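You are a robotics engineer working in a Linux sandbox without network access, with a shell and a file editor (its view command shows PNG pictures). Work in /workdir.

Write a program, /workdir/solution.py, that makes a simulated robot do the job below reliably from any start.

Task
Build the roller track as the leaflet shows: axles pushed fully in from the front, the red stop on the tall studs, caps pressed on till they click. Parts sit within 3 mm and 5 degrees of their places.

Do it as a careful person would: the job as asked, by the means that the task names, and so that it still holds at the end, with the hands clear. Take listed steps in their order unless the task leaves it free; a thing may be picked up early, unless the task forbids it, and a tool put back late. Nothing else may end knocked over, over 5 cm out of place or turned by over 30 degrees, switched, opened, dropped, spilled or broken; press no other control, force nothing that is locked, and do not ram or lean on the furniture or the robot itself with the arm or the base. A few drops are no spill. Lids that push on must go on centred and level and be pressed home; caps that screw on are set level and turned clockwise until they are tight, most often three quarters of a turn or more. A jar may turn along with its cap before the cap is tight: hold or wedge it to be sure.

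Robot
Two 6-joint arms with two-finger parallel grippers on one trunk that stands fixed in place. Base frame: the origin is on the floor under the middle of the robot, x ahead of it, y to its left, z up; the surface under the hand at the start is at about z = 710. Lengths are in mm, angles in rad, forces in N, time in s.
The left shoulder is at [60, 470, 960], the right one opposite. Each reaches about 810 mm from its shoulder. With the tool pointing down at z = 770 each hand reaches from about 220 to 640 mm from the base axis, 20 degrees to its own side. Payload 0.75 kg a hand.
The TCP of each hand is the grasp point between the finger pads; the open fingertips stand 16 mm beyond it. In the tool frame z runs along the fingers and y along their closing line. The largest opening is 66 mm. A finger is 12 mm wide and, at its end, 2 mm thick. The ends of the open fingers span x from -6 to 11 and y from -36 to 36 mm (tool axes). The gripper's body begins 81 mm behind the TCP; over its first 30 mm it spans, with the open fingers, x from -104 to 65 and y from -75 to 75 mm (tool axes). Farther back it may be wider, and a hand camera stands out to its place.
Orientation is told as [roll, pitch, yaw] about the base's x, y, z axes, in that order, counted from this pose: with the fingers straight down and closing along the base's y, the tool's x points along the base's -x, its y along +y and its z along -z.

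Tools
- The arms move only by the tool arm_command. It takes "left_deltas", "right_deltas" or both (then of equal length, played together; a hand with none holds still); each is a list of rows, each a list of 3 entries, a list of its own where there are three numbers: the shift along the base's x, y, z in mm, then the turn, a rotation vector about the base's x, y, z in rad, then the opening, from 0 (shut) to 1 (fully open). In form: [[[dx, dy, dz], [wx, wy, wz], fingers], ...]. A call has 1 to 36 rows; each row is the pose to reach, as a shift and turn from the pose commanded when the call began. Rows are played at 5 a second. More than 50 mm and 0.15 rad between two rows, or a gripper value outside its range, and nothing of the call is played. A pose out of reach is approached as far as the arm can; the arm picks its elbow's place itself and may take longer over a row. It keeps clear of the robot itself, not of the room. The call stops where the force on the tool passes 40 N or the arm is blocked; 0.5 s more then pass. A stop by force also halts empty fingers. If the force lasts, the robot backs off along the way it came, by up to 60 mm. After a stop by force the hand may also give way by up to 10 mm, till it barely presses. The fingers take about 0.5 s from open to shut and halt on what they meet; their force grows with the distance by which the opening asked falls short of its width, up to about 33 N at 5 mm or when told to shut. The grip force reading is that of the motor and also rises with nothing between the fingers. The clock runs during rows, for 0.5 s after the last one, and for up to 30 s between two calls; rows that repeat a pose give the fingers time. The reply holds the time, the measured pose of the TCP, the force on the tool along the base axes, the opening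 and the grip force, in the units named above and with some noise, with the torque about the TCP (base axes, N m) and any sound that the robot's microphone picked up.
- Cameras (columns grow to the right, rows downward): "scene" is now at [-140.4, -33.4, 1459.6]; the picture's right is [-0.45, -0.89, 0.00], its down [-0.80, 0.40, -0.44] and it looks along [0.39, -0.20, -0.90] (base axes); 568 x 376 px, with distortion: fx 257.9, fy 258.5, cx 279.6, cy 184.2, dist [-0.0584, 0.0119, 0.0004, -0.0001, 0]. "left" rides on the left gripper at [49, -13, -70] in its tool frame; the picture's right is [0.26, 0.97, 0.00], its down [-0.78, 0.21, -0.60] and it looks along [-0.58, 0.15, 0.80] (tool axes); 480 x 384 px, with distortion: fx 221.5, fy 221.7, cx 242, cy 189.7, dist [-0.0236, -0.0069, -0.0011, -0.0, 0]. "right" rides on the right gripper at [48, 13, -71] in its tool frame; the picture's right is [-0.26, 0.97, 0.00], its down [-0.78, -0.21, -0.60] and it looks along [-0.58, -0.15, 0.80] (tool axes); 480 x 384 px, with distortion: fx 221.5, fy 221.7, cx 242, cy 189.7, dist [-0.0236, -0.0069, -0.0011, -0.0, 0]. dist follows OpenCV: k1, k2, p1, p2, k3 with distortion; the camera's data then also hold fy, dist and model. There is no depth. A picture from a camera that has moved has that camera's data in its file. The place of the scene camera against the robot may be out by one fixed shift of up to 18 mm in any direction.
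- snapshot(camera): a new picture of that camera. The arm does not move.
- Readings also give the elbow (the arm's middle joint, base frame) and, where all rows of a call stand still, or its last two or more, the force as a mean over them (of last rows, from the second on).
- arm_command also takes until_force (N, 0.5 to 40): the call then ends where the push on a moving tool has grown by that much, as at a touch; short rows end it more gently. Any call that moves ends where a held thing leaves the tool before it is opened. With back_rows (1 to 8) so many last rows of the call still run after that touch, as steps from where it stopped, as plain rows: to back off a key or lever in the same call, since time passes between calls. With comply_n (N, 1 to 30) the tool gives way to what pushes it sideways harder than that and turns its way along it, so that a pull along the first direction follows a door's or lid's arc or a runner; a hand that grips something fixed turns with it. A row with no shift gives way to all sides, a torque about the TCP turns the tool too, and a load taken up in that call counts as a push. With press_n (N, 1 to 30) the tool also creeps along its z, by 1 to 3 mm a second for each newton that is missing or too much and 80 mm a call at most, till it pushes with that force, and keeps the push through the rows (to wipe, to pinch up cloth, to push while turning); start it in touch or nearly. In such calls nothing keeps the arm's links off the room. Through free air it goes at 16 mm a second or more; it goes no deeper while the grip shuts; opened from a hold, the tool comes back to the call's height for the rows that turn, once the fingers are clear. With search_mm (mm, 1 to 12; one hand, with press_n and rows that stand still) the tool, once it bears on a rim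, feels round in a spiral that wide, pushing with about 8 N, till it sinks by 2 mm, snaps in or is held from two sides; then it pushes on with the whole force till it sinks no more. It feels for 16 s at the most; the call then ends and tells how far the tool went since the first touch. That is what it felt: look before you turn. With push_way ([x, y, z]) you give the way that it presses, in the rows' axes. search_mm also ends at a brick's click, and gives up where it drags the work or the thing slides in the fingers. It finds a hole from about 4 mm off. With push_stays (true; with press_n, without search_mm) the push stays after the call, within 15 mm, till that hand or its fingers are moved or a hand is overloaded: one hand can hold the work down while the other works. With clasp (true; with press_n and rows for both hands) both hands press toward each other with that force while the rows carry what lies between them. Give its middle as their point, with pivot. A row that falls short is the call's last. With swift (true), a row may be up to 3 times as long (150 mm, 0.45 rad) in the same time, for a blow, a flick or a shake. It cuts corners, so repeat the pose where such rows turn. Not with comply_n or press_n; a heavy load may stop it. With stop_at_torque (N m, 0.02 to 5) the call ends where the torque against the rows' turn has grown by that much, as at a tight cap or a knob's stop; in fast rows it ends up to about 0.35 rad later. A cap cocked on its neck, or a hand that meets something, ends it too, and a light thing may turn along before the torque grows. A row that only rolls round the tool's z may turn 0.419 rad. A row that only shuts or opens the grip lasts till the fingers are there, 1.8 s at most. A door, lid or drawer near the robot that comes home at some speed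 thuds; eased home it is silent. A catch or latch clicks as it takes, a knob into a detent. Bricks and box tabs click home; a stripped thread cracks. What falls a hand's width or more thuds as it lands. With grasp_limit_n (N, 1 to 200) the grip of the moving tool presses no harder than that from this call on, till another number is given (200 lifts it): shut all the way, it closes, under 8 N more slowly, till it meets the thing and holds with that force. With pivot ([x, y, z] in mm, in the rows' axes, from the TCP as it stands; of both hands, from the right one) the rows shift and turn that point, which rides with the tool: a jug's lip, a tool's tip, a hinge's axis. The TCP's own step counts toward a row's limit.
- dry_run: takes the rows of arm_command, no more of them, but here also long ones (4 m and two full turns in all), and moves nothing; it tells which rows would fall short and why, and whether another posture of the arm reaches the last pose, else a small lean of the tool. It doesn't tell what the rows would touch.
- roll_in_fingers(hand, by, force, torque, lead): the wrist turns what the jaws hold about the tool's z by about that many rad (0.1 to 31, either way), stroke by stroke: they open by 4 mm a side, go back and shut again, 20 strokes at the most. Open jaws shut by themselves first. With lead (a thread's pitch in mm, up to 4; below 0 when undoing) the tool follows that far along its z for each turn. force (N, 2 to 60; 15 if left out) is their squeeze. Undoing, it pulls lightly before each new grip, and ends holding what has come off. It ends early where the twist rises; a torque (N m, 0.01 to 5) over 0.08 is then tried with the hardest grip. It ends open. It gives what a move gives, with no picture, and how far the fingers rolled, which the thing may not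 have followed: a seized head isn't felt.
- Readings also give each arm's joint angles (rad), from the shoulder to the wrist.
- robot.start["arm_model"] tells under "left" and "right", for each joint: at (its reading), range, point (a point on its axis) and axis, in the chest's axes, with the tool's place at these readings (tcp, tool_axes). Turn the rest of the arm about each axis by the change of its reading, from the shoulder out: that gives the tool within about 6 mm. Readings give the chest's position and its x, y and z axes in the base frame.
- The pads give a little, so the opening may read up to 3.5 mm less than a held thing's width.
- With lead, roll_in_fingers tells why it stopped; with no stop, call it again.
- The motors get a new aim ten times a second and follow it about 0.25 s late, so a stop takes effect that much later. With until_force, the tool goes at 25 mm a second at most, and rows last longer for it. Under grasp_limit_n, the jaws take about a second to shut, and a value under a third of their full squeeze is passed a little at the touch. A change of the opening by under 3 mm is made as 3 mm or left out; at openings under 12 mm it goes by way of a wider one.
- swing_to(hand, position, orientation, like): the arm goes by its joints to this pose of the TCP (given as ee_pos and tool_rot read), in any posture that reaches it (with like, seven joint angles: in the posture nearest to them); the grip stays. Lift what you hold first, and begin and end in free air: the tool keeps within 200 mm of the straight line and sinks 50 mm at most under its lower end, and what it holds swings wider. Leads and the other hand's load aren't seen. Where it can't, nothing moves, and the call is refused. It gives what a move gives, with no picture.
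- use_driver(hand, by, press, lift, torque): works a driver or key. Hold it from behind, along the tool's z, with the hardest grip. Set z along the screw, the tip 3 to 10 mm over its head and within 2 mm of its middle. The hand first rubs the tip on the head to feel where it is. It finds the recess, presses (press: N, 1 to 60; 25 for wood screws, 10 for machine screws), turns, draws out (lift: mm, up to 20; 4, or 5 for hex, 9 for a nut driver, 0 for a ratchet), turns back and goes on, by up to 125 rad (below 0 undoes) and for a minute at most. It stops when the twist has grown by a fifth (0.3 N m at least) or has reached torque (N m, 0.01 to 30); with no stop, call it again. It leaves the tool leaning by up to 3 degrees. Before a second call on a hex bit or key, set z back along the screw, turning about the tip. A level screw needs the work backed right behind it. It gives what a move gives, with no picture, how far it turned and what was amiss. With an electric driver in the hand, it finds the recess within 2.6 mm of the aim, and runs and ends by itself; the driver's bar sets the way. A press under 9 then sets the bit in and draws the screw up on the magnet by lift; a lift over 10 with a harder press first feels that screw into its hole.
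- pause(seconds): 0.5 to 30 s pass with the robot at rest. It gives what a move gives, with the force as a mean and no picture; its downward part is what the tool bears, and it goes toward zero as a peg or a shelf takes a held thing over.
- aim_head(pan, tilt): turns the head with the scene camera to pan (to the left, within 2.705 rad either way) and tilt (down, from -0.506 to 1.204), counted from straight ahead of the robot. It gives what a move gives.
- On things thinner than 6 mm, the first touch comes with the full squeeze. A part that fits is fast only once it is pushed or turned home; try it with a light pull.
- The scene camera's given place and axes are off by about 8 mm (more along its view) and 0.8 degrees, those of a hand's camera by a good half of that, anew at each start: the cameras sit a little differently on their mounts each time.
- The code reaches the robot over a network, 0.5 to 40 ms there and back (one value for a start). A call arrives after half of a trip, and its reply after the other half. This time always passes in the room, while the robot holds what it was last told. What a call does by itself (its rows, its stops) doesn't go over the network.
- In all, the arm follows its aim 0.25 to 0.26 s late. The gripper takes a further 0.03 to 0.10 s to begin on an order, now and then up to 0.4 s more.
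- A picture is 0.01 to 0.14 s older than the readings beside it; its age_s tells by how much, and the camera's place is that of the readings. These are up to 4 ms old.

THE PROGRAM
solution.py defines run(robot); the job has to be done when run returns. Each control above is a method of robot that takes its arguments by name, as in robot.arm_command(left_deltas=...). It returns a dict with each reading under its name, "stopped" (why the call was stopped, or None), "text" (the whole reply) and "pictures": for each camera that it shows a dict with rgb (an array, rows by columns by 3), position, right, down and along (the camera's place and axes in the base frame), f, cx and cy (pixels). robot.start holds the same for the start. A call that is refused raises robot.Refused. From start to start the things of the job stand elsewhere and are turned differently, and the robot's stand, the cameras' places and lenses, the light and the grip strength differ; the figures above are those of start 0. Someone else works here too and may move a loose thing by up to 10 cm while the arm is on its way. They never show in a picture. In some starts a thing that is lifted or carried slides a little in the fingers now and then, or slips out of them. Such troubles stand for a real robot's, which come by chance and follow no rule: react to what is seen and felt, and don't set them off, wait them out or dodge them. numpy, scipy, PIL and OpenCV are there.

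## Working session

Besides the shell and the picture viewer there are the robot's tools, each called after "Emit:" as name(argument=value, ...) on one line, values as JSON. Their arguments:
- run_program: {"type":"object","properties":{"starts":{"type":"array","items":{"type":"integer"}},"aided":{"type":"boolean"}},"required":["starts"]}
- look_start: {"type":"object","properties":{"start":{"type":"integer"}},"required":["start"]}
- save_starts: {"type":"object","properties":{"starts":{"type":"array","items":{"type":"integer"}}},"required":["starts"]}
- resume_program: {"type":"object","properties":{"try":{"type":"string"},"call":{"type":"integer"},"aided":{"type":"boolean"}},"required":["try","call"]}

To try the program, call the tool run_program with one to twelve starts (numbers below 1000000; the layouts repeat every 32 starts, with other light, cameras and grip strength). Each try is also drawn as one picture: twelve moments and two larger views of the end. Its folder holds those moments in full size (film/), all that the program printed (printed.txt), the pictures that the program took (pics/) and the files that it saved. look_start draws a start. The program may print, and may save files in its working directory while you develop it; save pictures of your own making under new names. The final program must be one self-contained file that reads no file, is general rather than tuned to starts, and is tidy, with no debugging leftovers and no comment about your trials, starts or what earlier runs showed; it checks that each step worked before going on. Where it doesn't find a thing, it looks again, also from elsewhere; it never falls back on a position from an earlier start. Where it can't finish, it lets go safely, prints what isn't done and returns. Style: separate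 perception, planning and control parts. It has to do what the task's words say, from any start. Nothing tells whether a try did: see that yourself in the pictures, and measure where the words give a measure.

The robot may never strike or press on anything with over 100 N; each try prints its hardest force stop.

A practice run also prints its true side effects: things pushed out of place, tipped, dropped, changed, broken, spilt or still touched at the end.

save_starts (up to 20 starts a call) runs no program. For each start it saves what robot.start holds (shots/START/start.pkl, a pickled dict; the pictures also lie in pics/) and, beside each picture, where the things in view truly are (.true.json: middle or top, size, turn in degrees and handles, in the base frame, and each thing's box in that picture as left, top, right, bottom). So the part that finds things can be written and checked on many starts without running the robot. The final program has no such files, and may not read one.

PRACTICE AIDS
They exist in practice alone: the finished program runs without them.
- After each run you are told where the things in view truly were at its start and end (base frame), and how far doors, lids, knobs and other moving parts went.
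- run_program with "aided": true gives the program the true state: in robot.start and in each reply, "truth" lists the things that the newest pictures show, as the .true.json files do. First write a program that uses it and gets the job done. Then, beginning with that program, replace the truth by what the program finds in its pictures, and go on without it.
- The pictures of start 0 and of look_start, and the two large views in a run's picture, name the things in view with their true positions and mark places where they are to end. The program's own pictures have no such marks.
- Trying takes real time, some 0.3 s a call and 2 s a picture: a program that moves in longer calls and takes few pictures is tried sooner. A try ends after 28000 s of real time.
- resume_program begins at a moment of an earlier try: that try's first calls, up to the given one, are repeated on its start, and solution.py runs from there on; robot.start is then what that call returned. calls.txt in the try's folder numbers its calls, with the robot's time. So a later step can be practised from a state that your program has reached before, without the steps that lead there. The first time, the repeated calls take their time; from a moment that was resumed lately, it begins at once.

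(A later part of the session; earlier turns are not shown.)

```bash
cd /workdir; cat src/i_*.py src/j_*.py
```

```text
from h_space import *

LEANS = np.array([0, 15, -15, 25, -25, 35, -35, 45, -45]) * DEG
# How much wider than a part the fingers are when they reach for it and when they let go of it.
REACH_PLAY, RELEASE_PLAY = 12, 7


def basis(first, second):
    """The rotation whose x is along the first vector and whose y is as near as can be to the second."""
    third = unit(np.cross(first, second))
    return np.c_[unit(first), np.cross(third, unit(first)), third]


def grips(kind):
    """The poses, in a part's frame, in which the tool can hold it."""
    for point, side, lean in product(kind.grips, (1,) if kind is CAP else (1, -1), LEANS):
        r = rot(kind.closing * lean) @ basis(np.cross(side * kind.closing, -Z), side * kind.closing)
        yield pose(point - r @ (FINGER_X, 0, FINGER_END - kind.depth), r)


def spins(kind, t):
    """The poses that are the same as this one but for a turn about a round part's axis."""
    if kind.axis is None:
        return [t]
    if kind is CAP:
        return [t @ pose(r=rot(Z * angle)) for angle in np.arange(0, 360, 20) * DEG]
    level = basis(t[:3, 0], np.cross(Z, t[:3, 0]))
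    return [pose(t[:3, 3], level @ rot(X * angle)) for angle in LEANS]


def as_picked(kind, t):
    """The poses in which a part lying at t may come to be in the fingers, each with a cost; they can tip a bar."""
    skews = [(t @ pose(r=rot(Y * angle * DEG)), abs(angle) / 2.5) for angle in (4, -4, 8, -8, 14, -14) if kind.axis is None]
    return [(spun, 0) for spun in spins(kind, t)] + skews


def as_placed(kind, t):
    """The poses that do for a part that is to be at t."""
    ends = [t] if kind in (AXLE, CAP) else [t, t @ pose(r=rot(Z * np.pi))]
    return [(spun, 0) for end in ends for spun in spins(kind, end)]


def cheapest(space, options, grip, skin, shifts, bound=np.inf):
    """Of the (pose, cost) options for a part, the best for the arm at all the shifts; gives (cost, pose)."""
    ranked, best = [], (bound, None)
    for t, cost in options:
        postures = list(takewhile(lambda q: q is not None, (space.posture(shifted(t @ grip, s)) for s in shifts)))
        if len(postures) == len(shifts):
            ranked.append((cost + space.whim() + max(map(space.effort, postures)), t, postures))
    for cost, t, postures in sorted(ranked, key=lambda entry: entry[0]):
        if cost >= best[0]:
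            break
        clearance = min(space.clearance(q, skin, 4) for q in postures)
        cost += (4 - clearance) ** 2 / 2 + 25 * max(1 - clearance, 0)
        if clearance > -2 and cost < best[0]:
            best = (cost, t)
    return best


# A narrow opening that a part meets so far before its seat, at these points, while it is held at the pivots.
Mouth = namedtuple("Mouth", "before points pivots", defaults=[[]])


class Seat:
    """Where a part belongs, the mouths that it passes, in their order, and the way that it comes.

    It is let go so far short of its home, and counts as set once it is within the slack of that.
    """

    def __init__(self, home, mouths=(), way=-Z, short=0, slack=4):
        self.home, self.mouths, self.way, self.short, self.slack = home, mouths, way, short, slack
        self.pose = shifted(home, -short * way)
        self.stroke = (mouths[0].before if mouths else 5) + 14

    def best(self, space, kind, grip, bound=np.inf):
        return cheapest(space, as_placed(kind, self.pose), grip, hand_skin(kind.width + RELEASE_PLAY),
                        [0 * self.way, -self.stroke * self.way], bound)

    def lag(self, part):
        """How far a part on its way into the seat is from where it is let go; infinite if it is elsewhere."""
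        offsets = min((part.keys - apply(t, part.kind.keys) for t, _ in as_placed(part.kind, self.pose)), key=norm)
        lag, aside = lag_and_aside(offsets, self.way)
        return lag if aside < 6 and -self.short - 6 < lag < self.stroke else np.inf


def lag_and_aside(offsets, way):
    """How far the offsets go against the way, and how far across it, at the most."""
    return (offsets @ -way).max(), np.linalg.norm(np.cross(offsets, way), axis=1).max()


def rail_seat(x):
    tall, short = (x, -STUD_Y, 80), (x, STUD_Y, 60)
    return Seat(pose((x, 0, 33)), [Mouth(74.2, [tall, short]), Mouth(52.2, [short], [tall])])


def roller_seat(scene, y):
    x = np.mean([rail.world[0, 3] for rail in scene.built(RAIL)])
    return Seat(pose((x, y, 40.7)), [Mouth(28.3, [(-40, y, RAIL_TOP), (40, y, RAIL_TOP)])])


def axle_seat(scene, y):
    front = min(scene.built(RAIL), key=lambda rail: rail.world[0, 3]).world[:3, 3]
    near, far = (-STUD_X, y, AXLE_HEIGHT), (41, y, AXLE_HEIGHT)
    return Seat(pose((front[0] - 7 + 51.4, y + front[1], AXLE_HEIGHT - 0.4)),
                [Mouth(104, [near]), Mouth(89, [near]), Mouth(8, [far], [near])], X, short=11, slack=25)


def stop_seat():
    studs = [(x, -STUD_Y, 80) for x in (-STUD_X, STUD_X)]
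    return Seat(pose((0, -STUD_Y, 65), rot(Z * np.pi / 2)), [Mouth(32.2, studs)])


def cap_seat(x, y):
    home = pose((x, y, (STOP_TOP if y < 0 else RAIL_TOP) + 8.5))
    return Seat(home, [Mouth(6.2, [home[:3, 3]])], short=4)


def spots(scene, kind):
    """The places where a part can be put down for a while."""
    if kind is ROLLER:
        seats = [Seat(t) for t in RUNNERS] + [roller_seat(scene, y) for y in SLOTS[3:]]
        return [seat for seat in seats if scene.vacant(kind, [seat.pose])]
    if kind is RAIL:
        poses = level_poses(list(product((-112, -160), (0, -45, 45), (0,))), [0])
    else:
        yaws = {STOP: (0, np.pi / 2), AXLE: (0, np.pi / 2, -np.pi / 2)}.get(kind, (0,))
        poses = level_poses(list(product((-135,), (0, 60, -60, 120, -120), (0,))), yaws)
    return [Seat(t) for t in scene.vacant(kind, poses @ kind.rest)]


Transfer = namedtuple("Transfer", "cost hand picked grip")


def plan_transfer(scene, part, lying, seat, bound):
    """The best hand and grip to take a part that lies at a pose to a seat; with no hand if there is none."""
    kind, best = part.kind, Transfer(bound, None, None, None)
    closing = np.vstack([hand_skin(kind.width + REACH_PLAY), hand_skin(kind.width)])
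    for hand in scene.hands[::-1]:
        space = Space(scene, hand, (), [part])
        for grip in grips(kind):
            cost, placed = seat.best(space, kind, grip, best.cost)
            if placed is not None:
                more, picked = cheapest(space, as_picked(kind, lying), grip, closing, [0 * Z, 25 * Z], best.cost - cost)
                if picked is not None:
                    best = Transfer(cost + more, hand, picked, grip)
    return best


def plan_fetch(scene, parts, seat):
    """The best way to bring one of the parts toward a seat: (part, transfer, the spot where it stops over or None)."""
    best, bound = (None, None, None), 45
    for part in parts:
        if (direct := plan_transfer(scene, part, part.world, seat, bound)).hand:
            best, bound = (part, direct, None), direct.cost
    for spot in spots(scene, parts[0].kind) if bound > 16 else ():
        if norm((spot.pose - seat.pose)[:3, 3]) > 20:
            second = plan_transfer(scene, parts[0], spot.pose, seat, bound - 3)
            for part in parts if second.hand else ():
                if (first := plan_transfer(scene, part, part.world, spot, bound - 2 - second.cost)).hand:
                    best, bound = (part, first, spot), first.cost + second.cost + 1
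    return best


def plan_press(scene, part, home, point, way, stroke):
    """The best hand, and its pose at the end, for shut fingertips to push a point of a part along the way home."""
    best = (np.inf, None, None)
    for hand, side, lean in product(scene.hands, (1, -1), LEANS):
        r = rot(Y * lean) @ basis(np.cross(side * Y, -Z), side * Y)
        if r[:, 2] @ way > 0.25:
            corner = (FINGER_X + np.clip(25 * r[:, 0] @ way, -4.9, 4.9), 0, FINGER_END)
            grip = pose(point - r @ corner, r)
            cost, t = cheapest(Space(scene, hand, (), [part]), [(spun, 0) for spun in spins(part.kind, home)], grip,
                               hand_skin(0), [0 * way, -stroke * way], best[0])
            if t is not None:
                best = (cost, hand, t @ grip)
    return best[1:]


def views(space, target, distances, elevations=(20, 35, 50, 70)):
    """Each (cost, posture) in which the hand's camera has the target just clear of its fingertips, the best first."""
    hand, found = space.hand, []
    sight = hand.camera.local[:3, :3] @ unit((0, -0.2, 1))
    for azimuth, elevation, roll in product(np.arange(0, 360, 22.5) * DEG, np.array(elevations) * DEG, (0, -0.7, 0.7)):
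        way = rot(Z * azimuth) @ rot(Y * elevation) @ X
        r = rot(way * roll) @ basis(way, np.cross(Z, way)) @ basis(sight, Y).T
        for distance in distances:
            q = space.posture(pose(target - distance * way - r @ hand.camera.local[:3, 3], r))
            if q is not None:
                found.append((distance / 25 + space.effort(q) / 4, q))
    return sorted(found, key=lambda entry: entry[0])


def plan_view(scene, space, part, others=(), count=14):
    """The posture from which a free hand's camera, along with those of the others, tells most of a part's keys."""
    hand, keys, skin = space.hand, part.keys, hand_skin(WIDEST)
    now, opening, chosen = hand.q, hand.opening, []
    for _, q in [(0, now)] + views(space, keys[0], (150, 190, 240, 300, 380, 480)):
        eye = apply(hand.place(q), hand.camera.local[:3, 3])
        if all(norm(eye - other) > 70 for other, _ in chosen) and space.clearance(q, skin, 18) >= (18 if chosen else 12):
            chosen.append((eye, q))
            if len(chosen) == count:
                break
    doubts = []
    for _, q in chosen:
        hand.set(q, WIDEST)
        doubts.append(scene.doubt(part, [hand, *others]) * (0.8 if q is now else 1) * (1 + scene.whim() / 10))
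    hand.set(now, opening)
    return [chosen[k][1] for k in np.argsort(doubts)]
from i_plan import *


class Arm:
    """Drives one hand. Its joints rest short of their aims, by their sag and friction; the aims make up for that."""

    STIFFNESS = np.array([500, 265, 370, 100, 170, 100])

    def __init__(self, robot, scene, hand):
        self.robot, self.scene, self.hand = robot, scene, hand
        self.aim, self.opening, self.synced = hand.q.copy(), WIDEST, False
        self.way, self.bias = np.ones(6), np.zeros((2, 6))
        self.reply, self.clicks = robot.start, 0

    @property
    def force(self):
        """The force with which the tool presses, in the kit's axes."""
        return -self.hand.stand[:3, :3] @ self.reply[self.hand.side + "_contact_force"]

    def lead(self, q, way):
        """How far the aims lie from the joints when these have just moved the given ways (1 or -1)."""
        loads = self.hand.chain.loads(q)
        sag = loads * [0, 3.5, 1.8, 8, 8, 0] + [0, 0.5, 0, 0, 0, 0]
        friction = np.array([2.3, 4 + 2.2 * abs(loads[1]), 5, 3.5, 3.5, 3.5])
        return (way * friction - sag) / 1000 + np.where(way > 0, *self.bias)

    def take(self, reply, aim):
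        """Notes the reply to a command that was to end at this aim."""
        self.reply, self.aim = reply, aim
        heard = [line for line in reply["text"].splitlines() if line.startswith("heard")]
        self.clicks += any("snap" in line or "click" in line for line in heard)
        if reply["stopped"]:
            self.aim, self.synced = np.array(reply[self.hand.side + "_joint angles"])[JOINTS], False
            self.scene.jolt(2)
        self.scene.read(reply)
        if reply["stopped"]:
            raise Trouble(f"the {self.hand.side} arm was stopped: {reply['stopped']}")

    def swing(self, q):
        """Sets the aim outright, in free air."""
        tool = self.hand.chain.pose(q)
        angles = Rotation.from_matrix(tool[:3, :3] * (-1, 1, -1)).as_euler("xyz")
        self.synced = True
        self.take(self.robot.swing_to(hand=self.hand.side, position=tool[:3, 3].tolist(), orientation=angles.tolist(),
                                      like=np.insert(q, 2, 0).tolist()), q)

    def play(self, aims):
        """Sends the joints' aims, one for each row unless they lie far apart."""
        fine, aims = [], list(np.clip(aims, *(self.hand.chain.limits + (0.004, -0.004)).T))
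        for before, aim in zip([self.aim] + aims, aims):
            step = gap(self.hand.chain.pose(aim), self.hand.chain.pose(before))
            fine += list(np.linspace(before, aim, int(max(norm(step[:3]) / 44, norm(step[3:]) / 0.135)) + 2)[1:])
        for at in range(0, len(fine), 36):
            start, chunk = self.hand.chain.pose(self.aim), fine[at:at + 36]
            steps = [gap(self.hand.chain.pose(aim), start).tolist() for aim in chunk]
            rows = [[step[:3], step[3:], self.opening / WIDEST] for step in steps]
            self.take(self.robot.arm_command(**{self.hand.side + "_deltas": rows}), chunk[-1])

    def follow(self, postures, free=True):
        """Moves through postures, one for each row. In free air, how far they are missed is learnt."""
        aims, before = [], self.hand.q
        for q in postures:
            moving = np.abs(q - before) > 0.0012
            self.way, before = np.where(moving, np.sign(q - before), self.way), np.where(moving, q, before)
            aims.append(q + self.lead(q, self.way))
        self.play(aims)
        if free and self.synced:
            miss = np.clip(postures[-1] - self.hand.q, -0.01, 0.01)
            self.bias += miss * np.where([self.way > 0, self.way < 0], 0.25, 0.12)

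    def line(self, tool, shares):
        """The postures at these shares of the straight way to a pose."""
        step = gap(tool, self.hand.local)
        postures = [self.hand.posture(nudged(self.hand.local, step * share)) for share in shares]
        if any(q is None for q in postures) or np.abs(np.diff([self.hand.q] + postures, axis=0)).max() > 1:
            raise Trouble("a place is out of reach")
        return np.array(postures)

    def move(self, tool, speed=20, free=True):
        """Moves the tool straight to a pose, by so many mm a row at the most."""
        step = gap(tool, self.hand.local)
        count = int(max(norm(step[:3]) / speed, norm(step[3:]) / (0.005 * speed))) + 1
        self.follow(self.line(tool, np.arange(1, count + 1) / count), free)

    def sway(self, way, mouth):
        """Two joint steps that move the points at a mouth by 1 mm across the way. They spare the sticky shoulder."""
        hand, across = self.hand, np.linalg.svd([way])[2][1:].T
        jacobian = np.kron(np.eye(2), hand.stand[:3, :3]) @ hand.chain.jacobian(hand.q)
        rows = [(np.eye(3) - 0.7 * np.outer(way, way)) @ (jacobian[:3] + np.cross(jacobian[3:].T, lever).T)
                for lever in np.array(mouth.points + mouth.pivots) - hand.local[:3, 3]]
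        wanted = np.vstack([across] * len(mouth.points) + [0 * across] * (len(mouth.pivots) + 2))
        return np.linalg.lstsq(np.vstack(rows + [np.diag([25, 3000, 25, 15, 15, 15])]), wanted, rcond=None)[0].T

    def feel(self, tool, way, mouth, radius):
        """Moves the tool slowly to a pose, circling at first, so that what it holds slips off the rim of a mouth."""
        rows = np.arange(1, 21)
        angles, radii = rows * np.pi / 3, radius * np.interp(rows, (0, 2, 16, 18), (0, 1, 1, 0))
        circles = (radii * [np.cos(angles), np.sin(angles)]).T @ self.sway(way, mouth)
        self.follow(self.line(tool, np.interp(rows, (0, 3, 17, 20), (0, 0.25, 0.75, 1))) + circles, False)

    def grip(self, opening):
        self.opening = float(np.clip(opening, 0, WIDEST))
        self.play([self.aim])

    def push(self, tool, force):
        """Aims at a pose and beyond it, so far that the tool would press there with this force."""
        q = self.line(tool, [1])[0]
        give = self.hand.chain.jacobian(q)[:3].T @ (force @ self.hand.stand[:3, :3]) / 1000 / self.STIFFNESS
        self.way = np.where(give > 0, 1.0, -1.0)
        self.play(list(np.linspace(self.aim, q + give + self.lead(q, np.clip(give / 0.004, -1, 1)), 4)[1:]))

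    def bear(self, tool, way, limit):
        """Presses ever harder along the way, and not across it, till a click, the limit, or the pose is well passed."""
        tool = shifted(self.hand.local, way * ((tool - self.hand.local)[:3, 3] @ way))
        asked, clicks = np.zeros(3), self.clicks
        for count in range(16):
            felt = self.force @ way
            beyond = (self.hand.local - tool)[:3, 3] @ way
            print("   bear", asked, self.force, round(beyond, 1), self.clicks - clicks)  # dev
            if self.clicks > clicks or beyond > 4 or count and felt >= limit:
                break
            asked += way * np.clip(limit - felt, 2, 6) - (0.4 if count else 0) * (self.force - felt * way)
            self.push(tool, asked)
```

```bash
cd /workdir; cat src/k_*.py src/l_*.py
```

```text
from j_arm import *


class Worker:
    """Both arms and the cameras together: going places, looking, taking hold and letting go."""

    def __init__(self, robot):
        self.robot, self.scene = robot, Scene(robot)
        self.arms = [Arm(robot, self.scene, hand) for hand in self.scene.hands]

    def arm_of(self, hand):
        return self.arms[self.scene.hands.index(hand)]

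    def other(self, arm):
        return self.arms[1 - self.arms.index(arm)]

    def skin(self, arm):
        part = self.scene.load(arm.hand)
        held = [] if part is None else [apply(part.local, part.kind.skin)]
        return np.vstack([hand_skin(arm.hand.opening)] + held)

    def space(self, arm):
        return Space(self.scene, arm.hand, arm_entries(self.other(arm).hand))

    def rest_posture(self, arm):
        return arm.hand.chain.solve(pose((330, 340 if arm is self.arms[0] else -420, 1010), np.diag([-1.0, 1, -1])))

    def try_travel(self, arm, goal):
        """Goes to a posture by a clear way, if there is one."""
        space, skin = self.space(arm), self.skin(arm)
        corners = space.route(goal, skin) if space.clearance(goal, skin, 1) > 0 else None
        if corners is None:
            return False
        postures = []
        for a, b in zip([arm.hand.q] + corners, corners):
            if np.abs(a - b).max() > 1e-6:
                line = space.between(a, b, 25, 0.085)
                share = np.arange(1, len(line) + 1) / len(line)
                postures += [a + (b - a) * s for s in share * share * (3 - 2 * share)]
        if postures:
            arm.follow(postures)
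        if not arm.synced:
            arm.swing(arm.aim)
        return True

    def travel(self, arm, goal):
        """Goes to a posture, sending the other arm to its rest if that is in the way."""
        if goal is not None and not self.try_travel(arm, goal):
            self.try_travel(self.other(arm), self.rest_posture(self.other(arm)))
            goal = goal if self.try_travel(arm, goal) else None
        if goal is None:
            raise Trouble("no clear way was found")

    def make_room(self, arm, tools):
        """Sends the other arm to its rest if it is in the way of the hand at any of these poses."""
        other, skin = self.other(arm), self.skin(arm)
        obstacles = Obstacles(arm_entries(other.hand))
        if any(obstacles.clearance(apply(tool, skin), 5) < 5 for tool in tools):
            self.try_travel(other, self.rest_posture(other))

    def open_hand(self, arm):
        if arm.opening < WIDEST:
            arm.grip(WIDEST)

    def back_off(self, arm):
        """Draws an empty hand back from whatever it is close to, and opens it."""
        if self.scene.load(arm.hand) is None:
            for _ in range(3):
                if self.space(arm).clearance(arm.hand.q, hand_skin(WIDEST), 8) < 8:
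                    arm.move(shifted(arm.hand.local @ pose(-18 * Z), 6 * Z), 10, False)
            self.open_hand(arm)

    def survey(self):
        """Finds the kit and its parts, and how each arm and camera really stands."""
        scene = self.scene
        shots = [[Picture(hand.lens, hand.camera)] for hand in scene.hands]
        for arm, pictures in zip(self.arms, shots):
            arm.swing(self.rest_posture(arm))
            pictures.append(scene.shoot(arm.hand))
        for pan in (None, -0.4, 0, -0.8, 0.4):
            if pan is not None:
                self.robot.aim_head(pan=pan, tilt=1.0)
            if scene.overview():
                break
        else:
            raise Trouble("the kit was not found")
        for arm, pictures, side in zip(self.arms, shots, (1, -1)):
            hand, known = arm.hand, False
            for target, distance in (((-50, 90), 330), ((-40, 230), 260), ((-60, 60), 250)):
                space = self.space(arm)
                options = views(space, np.array([target[0], target[1] * side, 0]), (distance, distance + 60), (50, 65))
                if not any(space.clearance(q, self.skin(arm), 50) >= 50 and self.try_travel(arm, q) for _, q in options):
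                    continue
                if known:
                    scene.look([hand], (10, 6, 4, 3, 2))
                else:
                    pictures.append(scene.shoot(hand))
                    known = scene.mount_camera(hand, pictures) and scene.register(hand)
                if known:
                    scene.take_stock((ROLLER, RAIL, STOP, CAP), scene.pictures)
                    scene.check_saddles(scene.pictures)
            if not known:
                raise Trouble(f"the {hand.side} camera did not find the kit")
            self.travel(arm, self.rest_posture(arm))
        for kind in KINDS:
            self.search(kind)

    def view(self, target, distances, elevations=(50, 70)):
        """Looks at a place from above, with whichever empty hand does that best; tells whether one could."""
        options = [(cost, arm, q) for arm in self.arms if self.scene.load(arm.hand) is None
                   for cost, q in views(self.space(arm), np.asarray(target, float), distances, elevations)]
        for _, arm, q in sorted(options, key=lambda option: option[0])[:60]:
            if Space(self.scene, arm.hand).clearance(q, hand_skin(WIDEST), 45) >= 45:
                self.open_hand(arm)
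                self.make_room(arm, [arm.hand.place(q)])
                if self.try_travel(arm, q):
                    self.scene.look([arm.hand], (10, 6, 4, 3, 2))
                    return True
        return False

    def search(self, kind):
        """Looks over the board from one place after another, till no part of this kind is missing."""
        scene = self.scene
        last = scene.last_seen.get(kind.name, np.eye(4))[:3, 3] * (1, 1, 0)
        places = sorted(product((-150, 40), (-280, -100, 100, 280), (0,)), key=lambda place: norm(place - last))
        for place, distance in [(last, 290)] + [(place, 240) for place in places]:
            if scene.missing(kind) and self.view(place, (distance, distance + 50, distance + 100)):
                scene.take_stock((kind,), scene.pictures)

    def verify(self, part):
        """Takes a close look at a part, and forgets it if it isn't to be found there."""
        part.cov, part.built = part.cov + spread(2, 2), False
        if self.view(part.world[:3, 3], (170, 210, 260, 320)) and self.scene.missed(part):
            if not self.scene.relocate(part, spread(6, 8)):
                self.scene.lose(part)

    def follow_up(self, part, planned):
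        """Makes sure that a part to be picked still lies about where it was when the pick was planned."""
        print("target", part.kind.name, "%d/%.2f" % self.scene.fit.support([part]), gap(part.world, planned)[:3])  # dev
        if not self.scene.seen(part) and not self.scene.relocate(part, spread((8, 8, 1), (1, 1, 8))):
            self.scene.lose(part)
            raise Trouble(f"the {part.kind.name} is no longer where it was")
        if np.abs(part.keys - apply(planned, part.kind.keys)).max() > 9:
            raise Trouble(f"the {part.kind.name} has moved")

    def pick(self, part, transfer, way_out):
        arm, kind, planned = self.arm_of(transfer.hand), part.kind, part.world
        relative = inv(planned) @ transfer.picked

        def tool(back):
            return part.world @ relative @ transfer.grip @ pose(-back * Z)

        self.open_hand(arm)
        self.make_room(arm, [tool(0), tool(30)])
        self.travel(arm, arm.hand.posture(tool(55)))
        part.cov = part.cov + spread((1.5, 1.5, 0.2), (0.2, 0.2, 1))
        self.scene.look([arm.hand], (8, 5, 3, 2))
        self.follow_up(part, planned)
        arm.move(tool(28))
        self.scene.look([arm.hand])
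        self.follow_up(part, planned)
        arm.opening = kind.width + REACH_PLAY
        for back, speed in ((6, 10), (0, 6)):
            arm.move(tool(back), speed)
            self.scene.look([arm.hand])
            print("close", "%d/%.2f" % self.scene.fit.support([part]), gap(arm.hand.local, tool(back))[:3])  # dev
        arm.grip(0)
        if abs(arm.hand.opening - kind.width + 1) > 4:
            arm.grip(kind.width + REACH_PLAY)
            raise Trouble(f"the fingers missed the {kind.name}")
        part.attach(arm.hand, part.world @ relative)
        arm.move(shifted(arm.hand.local, way_out), 10, False)
        self.look_at_load(arm, [arm.hand], (8, 5, 3, 2), 1.5)
        return arm

    def look_at_load(self, arm, hands, windows=(5, 3, 2), sliding=0.5):
        """Looks, and seeks the held part anew if it isn't where the fingers had it."""
        part = self.scene.load(arm.hand)
        self.scene.look(hands, windows, sliding)
        if self.scene.missed(part) and sliding > 0.2:
            self.scene.relocate(part, part.sliding(6))

    def watch(self, arm, goal):
        """Brings the other hand's camera to where it sees the held part best on its way to the goal."""
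        part, watcher, hand = self.scene.load(arm.hand), self.other(arm), arm.hand
        entries, now = arm_entries(hand), hand.q
        hand.set(arm.line(goal @ inv(part.local), [1])[0], hand.opening)
        entries += arm_entries(hand)
        hand.set(now, hand.opening)
        self.open_hand(watcher)
        return any(self.try_travel(watcher, q)
                   for q in plan_view(self.scene, Space(self.scene, watcher.hand, entries), part, [hand]))

    def release(self, arm):
        part = self.scene.load(arm.hand)
        arm.grip(part.kind.width + RELEASE_PLAY)
        part.detach()
        arm.move(arm.hand.local @ pose(-30 * Z), 10)
        self.open_hand(arm)
        self.scene.look(self.scene.hands)
        if self.scene.missed(part):
            self.scene.relocate(part, spread(4, 5))
from k_robot import *

ATTEMPTS = 8


class Job(Worker):
    """Builds the track in the leaflet's order."""

    def __init__(self, robot):
        super().__init__(robot)
        self.clicks_before = {}

    @property
    def clicks(self):
        return sum(arm.clicks for arm in self.arms)

    @property
    def carrier(self):
        return next((arm for arm in self.arms if self.scene.load(arm.hand)), None)

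    def misfit(self, part, goal, way):
        offsets = part.keys - apply(goal, part.kind.keys)
        print("keys", offsets.ravel())  # dev
        return lag_and_aside(offsets, way)

    def approach(self, arm, seat):
        """Brings the held part before a seat, under the other hand's eye; gives the pose that it is to end in."""
        part = self.scene.load(arm.hand)
        for _ in range(4):
            grip, (cost, goal) = inv(part.local), seat.best(Space(self.scene, arm.hand), part.kind, inv(part.local))
            print("approach", round(cost, 1))  # dev
            if goal is None:
                return None
            before = shifted(goal, -seat.stroke * seat.way)
            self.make_room(arm, [goal @ grip, before @ grip])
            self.travel(arm, arm.hand.posture(before @ grip))
            self.watch(arm, goal)
            self.look_at_load(arm, self.scene.hands, (8, 5, 3, 2), 1.5)
            if np.abs(apply(grip @ part.local, part.kind.keys) - part.kind.keys).max() < 5:
                break
        return goal

    def enter(self, arm, seat, goal, mouth):
        """Lines the held part up with a mouth and feels it in."""
        part, way, first = self.scene.load(arm.hand), seat.way, mouth is seat.mouths[0]
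        sliding = 0.1 if part.kind is AXLE and not first else 0.5
        for attempt in range(5):
            for before in (7, 3, 3, 3, 3) if first else (3,):
                target = shifted(goal, -(mouth.before + before) * way)
                arm.move(target @ inv(part.local), 6 if first else 10, first)
                self.look_at_load(arm, self.scene.hands, sliding=sliding)
                lag, aside = self.misfit(part, target, way)
                if before < 4 and aside < 1.6 and abs(lag) < 2:
                    break
            target = shifted(goal, -(mouth.before - 6.5) * way)
            arm.feel(target @ inv(part.local), way, mouth, 1.5 + 0.5 * min(attempt, 2))
            self.look_at_load(arm, self.scene.hands, sliding=2 * sliding)
            if self.misfit(part, target, way)[0] < 2.8:
                return
            print("BLOCKED", part.kind.name, mouth.before, attempt, arm.force)  # dev
            self.scene.jolt(0.5)
        raise Trouble(f"the {part.kind.name} would not go in")

    def insert(self, arm, seat, goal):
        """Takes the held part from before a seat into it; if that fails, takes it back out."""
        part, way = self.scene.load(arm.hand), seat.way
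        try:
            for mouth in seat.mouths:
                self.enter(arm, seat, goal, mouth)
            for before in (3, 0.5, 0):
                if self.misfit(part, goal, way)[0] > max(before + 1, 2):
                    arm.move(shifted(goal, -before * way) @ inv(part.local), 8, False)
                    self.look_at_load(arm, self.scene.hands, sliding=0.1 if part.kind is AXLE else 0.5)
            if self.misfit(part, goal, way)[0] > 4:
                raise Trouble(f"the {part.kind.name} would not go down")
        except Trouble:
            if self.scene.load(arm.hand):
                arm.move(shifted(arm.hand.local, -way * (seat.stroke - self.misfit(part, goal, way)[0])), 8, False)
            raise

    def put_down(self, arm, wanted=None):
        """Sets the held part down: on the wanted spot, else on the handiest one, else where it came from."""
        part, space = self.scene.load(arm.hand), Space(self.scene, arm.hand)
        handiest = sorted(spots(self.scene, part.kind), key=lambda spot: spot.best(space, part.kind, inv(part.local))[0])
        for spot in filter(None, [wanted, *handiest, Seat(part.origin)]):
            if (goal := self.approach(arm, spot)) is not None:
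                self.insert(arm, spot, goal)
                self.release(arm)
                return
        raise Trouble(f"there is no place to put the {part.kind.name} down")

    def fetch(self, kind, seat):
        """Gets a part into a hand that can take it to the seat; one that is in the seat's way comes first."""
        for _ in range(3):
            parts = self.scene.loose(kind)
            if not parts:
                raise Trouble(f"a {kind.name} can't be found")
            nearest = min(parts, key=lambda part: (seat.lag(part), norm((part.world - seat.pose)[:3, 3])))
            lag = seat.lag(nearest)
            in_the_way = lag < np.inf or norm((nearest.world - seat.pose)[:3, 3]) < 45
            part, transfer, spot = plan_fetch(self.scene, [nearest] if in_the_way else parts, seat)
            if part is None:
                break
            print("fetch", round(transfer.cost, 1), transfer.hand.side, part.world[:3, 3], spot and spot.pose[:3, 3])  # dev
            arm = self.pick(part, transfer, 25 * Z if lag == np.inf else (lag - seat.stroke) * seat.way)
            if spot is None:
                return arm
            self.put_down(arm, spot)
        raise Trouble(f"no {kind.name} can be brought to its place")

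    def seated(self, kind, seat):
        """The part that sits in this seat, if there is one."""
        for part in self.scene.parts:
            if part.kind is kind and part.parent is None and seat.lag(part) < seat.slack:
                part.built = True
                return part
        return None

    def place(self, kind, seat):
        """Puts a part into a seat, unless one is there; gives that part."""
        if self.carrier is None:
            self.search(kind)
            if part := self.seated(kind, seat):
                return part
        arm = self.carrier or self.fetch(kind, seat)
        part, goal = self.scene.load(arm.hand), self.approach(arm, seat)
        if goal is None:
            self.put_down(arm)
            raise Trouble(f"the {kind.name} needs another grip")
        self.insert(arm, seat, goal)
        self.release(arm)
        print("placed", kind.name, "%d/%.2f" % self.scene.fit.support([part]), np.round(self.misfit(part, goal, seat.way), 1))  # dev
        if self.scene.missed(part) or seat.lag(part) > seat.slack:
            self.verify(part)
        if not self.seated(kind, seat):
            raise Trouble(f"the {kind.name} did not stay in its place")
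        return part

    def poise(self, part, seat, point):
        """Sets shut fingertips before a point of a part; gives the arm, and the tool's pose once the part is home."""
        way, lag = seat.way, max(seat.lag(part) + seat.short, 0)
        hand, tool = plan_press(self.scene, part, seat.home, point, way, lag + 14)
        if hand is None:
            raise Trouble(f"no hand can press on the {part.kind.name}")
        arm, start = self.arm_of(hand), shifted(tool, -way * (lag + 14))
        arm.grip(0)
        self.make_room(arm, [tool, start])
        self.travel(arm, hand.posture(start))
        self.scene.look(self.scene.hands, (8, 5, 3, 2))
        for _ in range(3):
            arm.move(shifted(tool, -way * (lag + 5)), 6)
            self.scene.look(self.scene.hands)
            if norm(np.cross((hand.local - tool)[:3, 3], way)) < 2:
                break
        return arm, tool

    def rail(self, x):
        self.place(RAIL, rail_seat(x))

    def roller(self, y):
        self.place(ROLLER, roller_seat(self.scene, y))

    def axle(self, y):
        seat = axle_seat(self.scene, y)
        part = self.place(AXLE, seat)
        arm, tool = self.poise(part, seat, np.array([-63.5, 0, -5]))
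        for beyond in (-1, 1.5):
            arm.move(shifted(tool, beyond * X), 4, False)
            print("pushed", gap(arm.hand.local, tool)[:3], arm.force)  # dev
        if (tool - arm.hand.local)[0, 3] > 4:
            arm.bear(tool, X, 15)
        lag = (tool - arm.hand.local)[0, 3]
        arm.move(shifted(arm.hand.local, -15 * X), 8, False)
        self.back_off(arm)
        part.local, part.cov = shifted(seat.home, -max(lag - 3, 0) * X), spread((2, 0.5, 0.5), 0.3)
        self.scene.look(self.scene.hands)
        print("home", "%d/%.2f" % self.scene.fit.support([part]), gap(part.world, seat.home)[:3])  # dev
        if not self.scene.seen(part) or seat.lag(part) + seat.short > 2:
            self.verify(part)
        if not self.seated(AXLE, seat) or seat.lag(part) + seat.short > 2:
            if seat.lag(part) > 3:
                part.built = False
                self.fetch(AXLE, seat)
            raise Trouble("the axle would not go all the way in")

    def stop(self):
        self.place(STOP, stop_seat())

    def cap(self, x, y):
        seat, before = cap_seat(x, y), self.clicks_before.setdefault((x, y), self.clicks)
        part = self.place(CAP, seat)
        if self.clicks == before:
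            arm, tool = self.poise(part, seat, 8.5 * Z)
            arm.move(shifted(tool, Z), 4, False)
            arm.bear(tool, -Z, 35)
            arm.move(shifted(arm.hand.local, 22 * Z), 8, False)
            part.local, part.cov = seat.home, spread(1, 1)
        if self.clicks == before:
            self.verify(part)
            raise Trouble("the cap did not click")

    def inspect(self):
        """Looks the track over from the front, and pushes home any axle that stands out."""
        for part in self.scene.built(AXLE):
            part.cov = part.cov + spread((1.5, 0.2, 0.2), 0.1)
        for y in SLOTS[1::3]:
            self.view((-55, y, AXLE_HEIGHT), (170, 210, 260))
        for y in SLOTS:
            seat = axle_seat(self.scene, y)
            print("final", np.round(min(seat.lag(part) for part in self.scene.built(AXLE)) + seat.short, 1))  # dev
            if min(seat.lag(part) for part in self.scene.built(AXLE)) + seat.short > 2:
                self.axle(y)

    def retire(self):
        """Lets go of whatever is held, and takes both arms to their rests."""
        if self.carrier:
            self.put_down(self.carrier)
        for arm in self.arms:
            self.back_off(arm)
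        for arm in self.arms:
            self.travel(arm, self.rest_posture(arm))

    def persist(self, step, *arguments):
        """Does a step; after a trouble, gets the hands clear and takes it up again. Gives the last trouble, if it fails."""
        for self.scene.setbacks in range(ATTEMPTS):
            try:
                for arm in self.arms if self.scene.setbacks else ():
                    self.back_off(arm)
                step(*arguments)
                return None
            except (Trouble, self.robot.Refused, np.linalg.LinAlgError) as trouble:
                print("TROUBLE", self.scene.setbacks, trouble)  # dev
                reason = str(trouble)
        return reason

    def stages(self):
        """Each stage as (its name, the kind of part that it adds, its step, the arguments of each of its turns)."""
        return [("finding the parts", None, self.survey, [()]),
                ("the rails", RAIL, self.rail, [(STUD_X,), (-STUD_X,)]),
                ("the rollers", ROLLER, self.roller, [(y,) for y in SLOTS]),
                ("the axles", AXLE, self.axle, [(y,) for y in SLOTS]),
                ("the stop", STOP, self.stop, [()]),
                ("the caps", CAP, self.cap, [(x, y) for y in (-STUD_Y, STUD_Y) for x in (STUD_X, -STUD_X)]),
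                ("the last check", None, self.inspect, [()])]

    def build(self):
        """Goes through the stages for as long as each part gets to its seat; gives what isn't done."""
        undone, stages = [], self.stages()
        for number, (name, kind, step, turns) in enumerate(stages):
            for count, arguments in enumerate(turns):
                if reason := self.persist(step, *arguments):
                    undone.append(f"{name} ({reason})")
                    if kind is None or len(self.scene.built(kind)) <= count:
                        return undone + [stage[0] for stage in stages[number + 1:]]
        return undone


def run(robot):
    job = Job(robot)
    undone = job.build()
    if reason := job.persist(job.retire):
        undone.append(f"clearing the hands ({reason})")
    print("Not done: " + "; ".join(undone) if undone else "The roller track is built.")
```

```bash
cd /workdir; cat dev/harness.py; cat dev/offline.py; cat tmp/lg.sh tmp/tr.sh tmp/crop_part.py
```

```text
"""Dev wrapper: logs every call, overlays of every fit, checkpoints."""
import os;os.environ['OPENBLAS_NUM_THREADS']='1'
import sys,pickle,time,os,io,traceback,builtins,json
sys.path[:0]=['/workdir/src','/workdir/dev']
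import numpy as np,cv2
import g_scene,d_vision,viz,j_arm
from g_scene import *
np.set_printoptions(precision=1,suppress=True,linewidth=220)
LOG=open('log.txt','w',buffering=1);CALLS=[];STATE=dict(n=0,t=0,truth=None,draw=True,job=None);CPU0=time.process_time()
def say(*a): builtins._print('%4d %6.1f'%(STATE['n'],STATE['t']),*a,file=LOG)
if not hasattr(builtins,'_print'): builtins._print=builtins.print
for m in list(sys.modules.values()):
    if getattr(m,'__file__',None) and '/workdir/src' in m.__file__: m.print=say
class Spy:
    def __init__(s,robot): s.robot=robot;s.start=robot.start;s.Refused=robot.Refused;STATE['t']=robot.start.get('time',0)
    def __getattr__(s,name):
        f=getattr(s.robot,name)
        def call(**k):
            r=f(**k);STATE['n']+=1
            if 'time' in r: STATE['t']=r['time']
            if 'truth' in r: STATE['truth']=r['truth']
            if name=='snapshot': STATE['shots']=STATE.get('shots',0)+1
            if name!='snapshot':
                CALLS.append((STATE['n'],name,k,{a:b for a,b in r.items() if a not in('pictures','truth')}))
                if r.get('stopped'): say('STOPPED',name,r['stopped'])
            for l in r.get('text','').split('\n'):
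                if l and not l.startswith(('time','left_','right_','left joints','right joints','chest','head pan')) and (name!='snapshot' or 'heard' in l): say('TEXT',name,l[:200])
            return r
        return call
def show(scene,tag=''):
    if not STATE['draw'] or scene.fit is None: return
    os.makedirs('fit',exist_ok=True)
    ims=[viz.draw(e,1.5,text='%d %s'%(STATE['n'],tag)) for e in scene.fit.edges]
    if ims: viz.montage(ims,len(ims),'fit/%04d.jpg'%STATE['n'])
def wrap(cls,name,after):
    f=getattr(cls,name)
    def g(s,*a,**k):
        t=time.process_time();r=f(s,*a,**k);after(s,r,time.process_time()-t,*a,**k);return r
    setattr(cls,name,g)
def d6(v): return np.r_[v[:3],v[3:]/DEG]
def after_look(s,r,dt,hands,*a,**k):
    show(s,'look');f=s.fit
    out=['%s %s'%(h.side[0],d6(h.freedom()[1]@f.total[f.slices[f.estimates.index(h)]])) for h in hands if h in f.estimates]
    out+=['%s %s %d/%.2f'%(p.kind.name,d6(f.total[f.slices[f.estimates.index(p)]]),*f.support([p])) for p in s.parts if p.parent and p in f.estimates]
    say('look %.2fs'%dt,'kit %d/%.2f'%f.support([s.kit]+s.parts),*out)
wrap(Scene,'look',after_look)
LOOKS=open('looks.pkl','wb') if not os.environ.get('OFFLINE') else None
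def _pre(f):
    def g(s,hands,windows=(5,3,2),sliding=0.5):
        if LOOKS:
            f32=lambda a:np.asarray(a,np.float32)
            pickle.dump(dict(n=STATE['n']+len(hands),shot=STATE.get('shots',0),sides=[h.side for h in hands],windows=windows,sliding=sliding,
              parts=[(p.kind.name,p.local,p.cov,p.parent and p.parent.side,p.built) for p in s.parts],
              hands=[(h.errors,h.cov,h.q,h.opening,h.base,h.camera.local,h.gain) for h in s.hands]),LOOKS);LOOKS.flush()
        return f(s,hands,windows,sliding)
    return g
Scene.look=_pre(Scene.look)
wrap(Scene,'register',lambda s,r,dt,h:(show(s,'register'),say('register',h.side,r,'%d/%.2f'%s.fit.support([s.kit]+s.parts),d6(h.freedom()[1]@h.errors),'%.1fs'%dt)))
wrap(Scene,'overview',lambda s,r,dt:(show(s,'overview'),say('overview',r,inv(s.hands[0].base)[:3,3],len(s.parts),'%.1fs'%dt)))
wrap(Scene,'mount_camera',lambda s,r,dt,h,p:say('mount',h.side,r,h.camera.local[:3,3],'%.1fs'%dt))
MOVES=[]
wrap(Scene,'relocate',lambda s,r,dt,*a:None)
def after_follow(s,r,dt,postures,*a,**k):
    h=s.hand;MOVES.append((STATE['n'],h.side,postures[-1],h.q,s.aim,s.way,s.bias.copy(),h.chain.loads(h.q)))
    say('  move',h.side[0],len(postures),'miss',d6(gap(h.local,h.place(postures[-1]))),'q',(h.q-postures[-1])*1e3,'F',s.reply[h.side+'_contact_force'],'w',h.opening)
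wrap(j_arm.Arm,'follow',after_follow)
class Pick(pickle.Pickler):
    def persistent_id(s,o):
        import c_model
        if isinstance(o,Spy): return 'robot'
        if isinstance(o,c_model.Kind): return 'kind:'+o.name.upper()
        if isinstance(o,(d_vision.Fit,d_vision.Picture,Solid)): return 'none'
def save(job,tag):
    os.makedirs('ck',exist_ok=True);Pick(open('ck/%04d.pkl'%STATE['n'],'wb')).dump((job,STATE['n']));say('== checkpoint',tag,'cpu %.0f'%(time.process_time()-CPU0))
def load(path,robot):
    import c_model
    class Un(pickle.Unpickler):
        def persistent_load(s,i): return robot if i=='robot' else None if i=='none' else getattr(c_model,i[5:])
    job,STATE['n']=Un(open(path,'rb')).load();job.scene.pictures=[]
    if not hasattr(job.scene,'last_seen'): job.scene.last_seen={}
    if not hasattr(job,'clicks_before'): job.clicks_before={}
    for a in job.arms:
        if not hasattr(a,'clicks'): a.clicks=0
    for p in job.scene.parts: p.solids=p.kind.solids
    job.scene.kit.solids,job.scene.room.solids=kit_solids(),room_solids()
    for h in job.scene.hands:
        h.solids=hand_solids()+[camera_solid()]
        for f,s in zip(h.fingers,(-1,1)): f.solids=finger_solids(s)
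    return job
def main(robot,f):
    for m in list(sys.modules.values()):
        if getattr(m,'__file__',None) and '/workdir/src' in m.__file__: m.print=say
    pickle.dump({k:v for k,v in robot.start.items() if k!='truth'},open('start.pkl','wb'))
    try: f(Spy(robot))
    except Exception: say(traceback.format_exc());builtins._print(traceback.format_exc().splitlines()[-1][:200])
    else: builtins._print(' '*1500)

try:
    import ctypes,glob
        lib=ctypes.CDLL(f)
        for n in('openblas_set_num_threads','openblas_set_num_threads64_','scipy_openblas_set_num_threads','scipy_openblas_set_num_threads64_'):
            if hasattr(lib,n): getattr(lib,n)(1)
except Exception as e: say('threads',e)
def find_checkpoint(robot):
    t=robot.start['time']
    for d in sorted(glob.glob('/workdir/runs/*/ck/index.txt'),reverse=True):
        for l in open(d):
            n,tt,k,q=l.split()
            if abs(float(tt)-t)<60 and q==str(robot.start.get('right_joint angles')).replace(' ','')+str(robot.start.get('left_joint angles')).replace(' ',''): return os.path.dirname(d)+'/%04d.pkl'%int(n),int(k)
def steps(robot,Job,first=None,last=99):
    k0=0
    if robot.start.get('time',1)>0: path,k0=find_checkpoint(robot);w=load(path,robot);say('resumed',path)
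    else: w=Job(robot)
    todo=[(kind,step,a,c) for _,kind,step,turns in w.stages() for c,a in enumerate(turns)]
    for k,(kind,step,a,c) in enumerate(todo):
        if k0<=k<=last and (first is None or k==0 or k in first):
            say('=== step',k,step.__name__,np.array(a))
            if reason:=w.persist(step,*a):
                say('FAILED',k,reason);builtins._print('FAILED',k,reason[:80])
                if kind is None or len(w.scene.built(kind))<=c: break
            r=robot.pause(seconds=0.5);w.scene.read(r);save(w,'%s; resume call %d'%(step.__name__,STATE['n']))
            open('ck/index.txt','a').write('%d %f %d %s\n'%(STATE['n'],r['time'],k+1,(str(r['right_joint angles'])+str(r['left_joint angles'])).replace(' ','')))
    say('=== retire',w.persist(w.retire))
    return w
import os;os.environ['OFFLINE']='1';os.environ['OPENBLAS_NUM_THREADS']='1'
import sys,pickle,json,glob,time
sys.path[:0]=['/workdir/src','/workdir/dev']
import numpy as np,cv2
from l_job import *
import viz
np.set_printoptions(precision=1,suppress=True,linewidth=220)
KIND={k.name:k for k in KINDS}
def files(run):
    return [f for f in sorted(glob.glob('/workdir/runs/%s/pics/*.png'%run),key=lambda f:(int(os.path.basename(f).split('_')[0]),f)) if not os.path.basename(f).startswith('000')]
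def data(f):
    d=json.load(open(f[:-4]+'.json'));d['rgb']=cv2.imread(f)[:,:,::-1];return d
class Fake:
    def __init__(s,run):
        s.run=run;s.start=pickle.load(open('/workdir/runs/%s/start.pkl'%run,'rb'));s.files=files(run);s.at=0
    def snapshot(s,camera):
        f=s.files[s.at];s.at+=1;assert camera in f,(camera,f);return {'pictures':{camera:data(f)}}
def looks(run):
    f=open('/workdir/runs/%s/looks.pkl'%run,'rb');out=[]
    while True:
        try: out.append(pickle.load(f))
        except Exception: return out
_c={}
def state(run,L):
    if run not in _c: _c.clear();r=Fake(run);_c[run]=r,Scene(r)
    r,s=_c[run];r.at=L['shot']
    for h,(e,c,q,o,b,cam,g) in zip(s.hands,L['hands']):
        h.errors,h.cov,h.base,h.gain=e.copy(),c.copy(),b,g;h.camera.local=cam;h.set(q,o)
    s.parts=[]
    for name,local,cov,par,seat in L['parts']:
        p=Part(KIND[name],local,cov);p.built=seat is not None and seat is not False;p.parent=par and s.hands[SIDES.index(par)];s.parts.append(p)
    return s,[s.hands[SIDES.index(x)] for x in L['sides']]
def replay(run,L):
    s,hands=state(run,L);s.look(hands,L['windows'],L['sliding']);return s
def at(run,n): return next(L for L in looks(run) if L['n']>=n)
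def shots(scene,k=1.5,text=''): return [viz.draw(e,k,text=text) for e in scene.fit.edges]
def checkpoint(run,n=10**6):
    import c_model
    r=Fake(run)
    class Un(pickle.Unpickler):
        def persistent_load(s,i): return r if i=='robot' else None if i=='none' else getattr(c_model,i[5:])
    f=[f for f in sorted(glob.glob('/workdir/runs/%s/ck/*.pkl'%run)) if int(f[-8:-4])<=n][-1]
    job,_=Un(open(f,'rb')).load();s=job.scene;s.pictures=[]
    for p in s.parts: p.solids=p.kind.solids
    s.kit.solids,s.room.solids=kit_solids(),room_solids()
    for h in s.hands:
        h.solids=hand_solids()+[camera_solid()]
        for f,k in zip(h.fingers,(-1,1)): f.solids=finger_solids(k)
    return job
#!/bin/bash
# lg.sh run from to
awk -v a=$2 -v b=$3 '$1+0>=a && $1+0<=b && $1 ~ /^[0-9]+$/' runs/$1/log.txt | grep -v TEXT | sed 's/ q \[[^]]*\]//; s/  */ /g; s/\[ /[/g; s/look [0-9.]*s/look/' | cut -c1-${4:-170}
#!/bin/bash
# tr.sh run [n]: troubles
grep "TROUBLE\|STOPPED\|BLOCKED\|FAILED\|Traceback\|Error" runs/$1/log.txt | sed 's/  */ /g; s/\[ /[/g' | cut -c1-${3:-110} | head -${2:-12}
import sys;sys.path.insert(0,'/workdir/dev')
from offline import *
def crops(s,p,text='',size=330,R=None):
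    out=[]
    for e in s.fit.edges:
        pic=e.picture;c=pic.project(apply(p.world,p.kind.solids[0].centre)[None])[0];d=norm(pic.eye-p.world[:3,3])
        r=int(R or np.clip(221*min(p.kind.length,60)/d*1.1,25,110));k=size/(2*r)
        im=viz.draw(e,k,rot=False);x,y=((c+.5)*k).astype(int);im=np.pad(im,((size,size),(size,size),(0,0)))
        x,y=np.clip(x,0,im.shape[1]-2*size),np.clip(y,0,im.shape[0]-2*size)
        im=im[y+size//2:y+size//2+size,x+size//2:x+size//2+size][::-1,::-1].copy()
        cv2.putText(im,text+' %d/%.2f'%s.fit.support([p],pic),(3,14),0,0.45,(0,255,255),1);out.append(im)
    return out
if __name__=='__main__':
    ims=[]
    for a in sys.argv[1:]:
        run,n=a.split(':');run=run.replace('s','_start');s=replay(run,at(run,int(n)));p=next(p for p in s.parts if p.parent)
        ims+=crops(s,p,a)
    viz.montage(ims,4,'tmp/m.png')
```

```bash
cd /workdir; head -70 runs/023_start51/printed.txt | cut -c1-170; ls runs/023_start51 | head -20
```

```text
FAILED 1 no rail can be brought to its place
                                                                                                                                                                          
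calls.pkl
calls.txt
ck
film
film.png
fit
log.txt
looks.pkl
pics
printed.txt
solution.py
start.pkl
```

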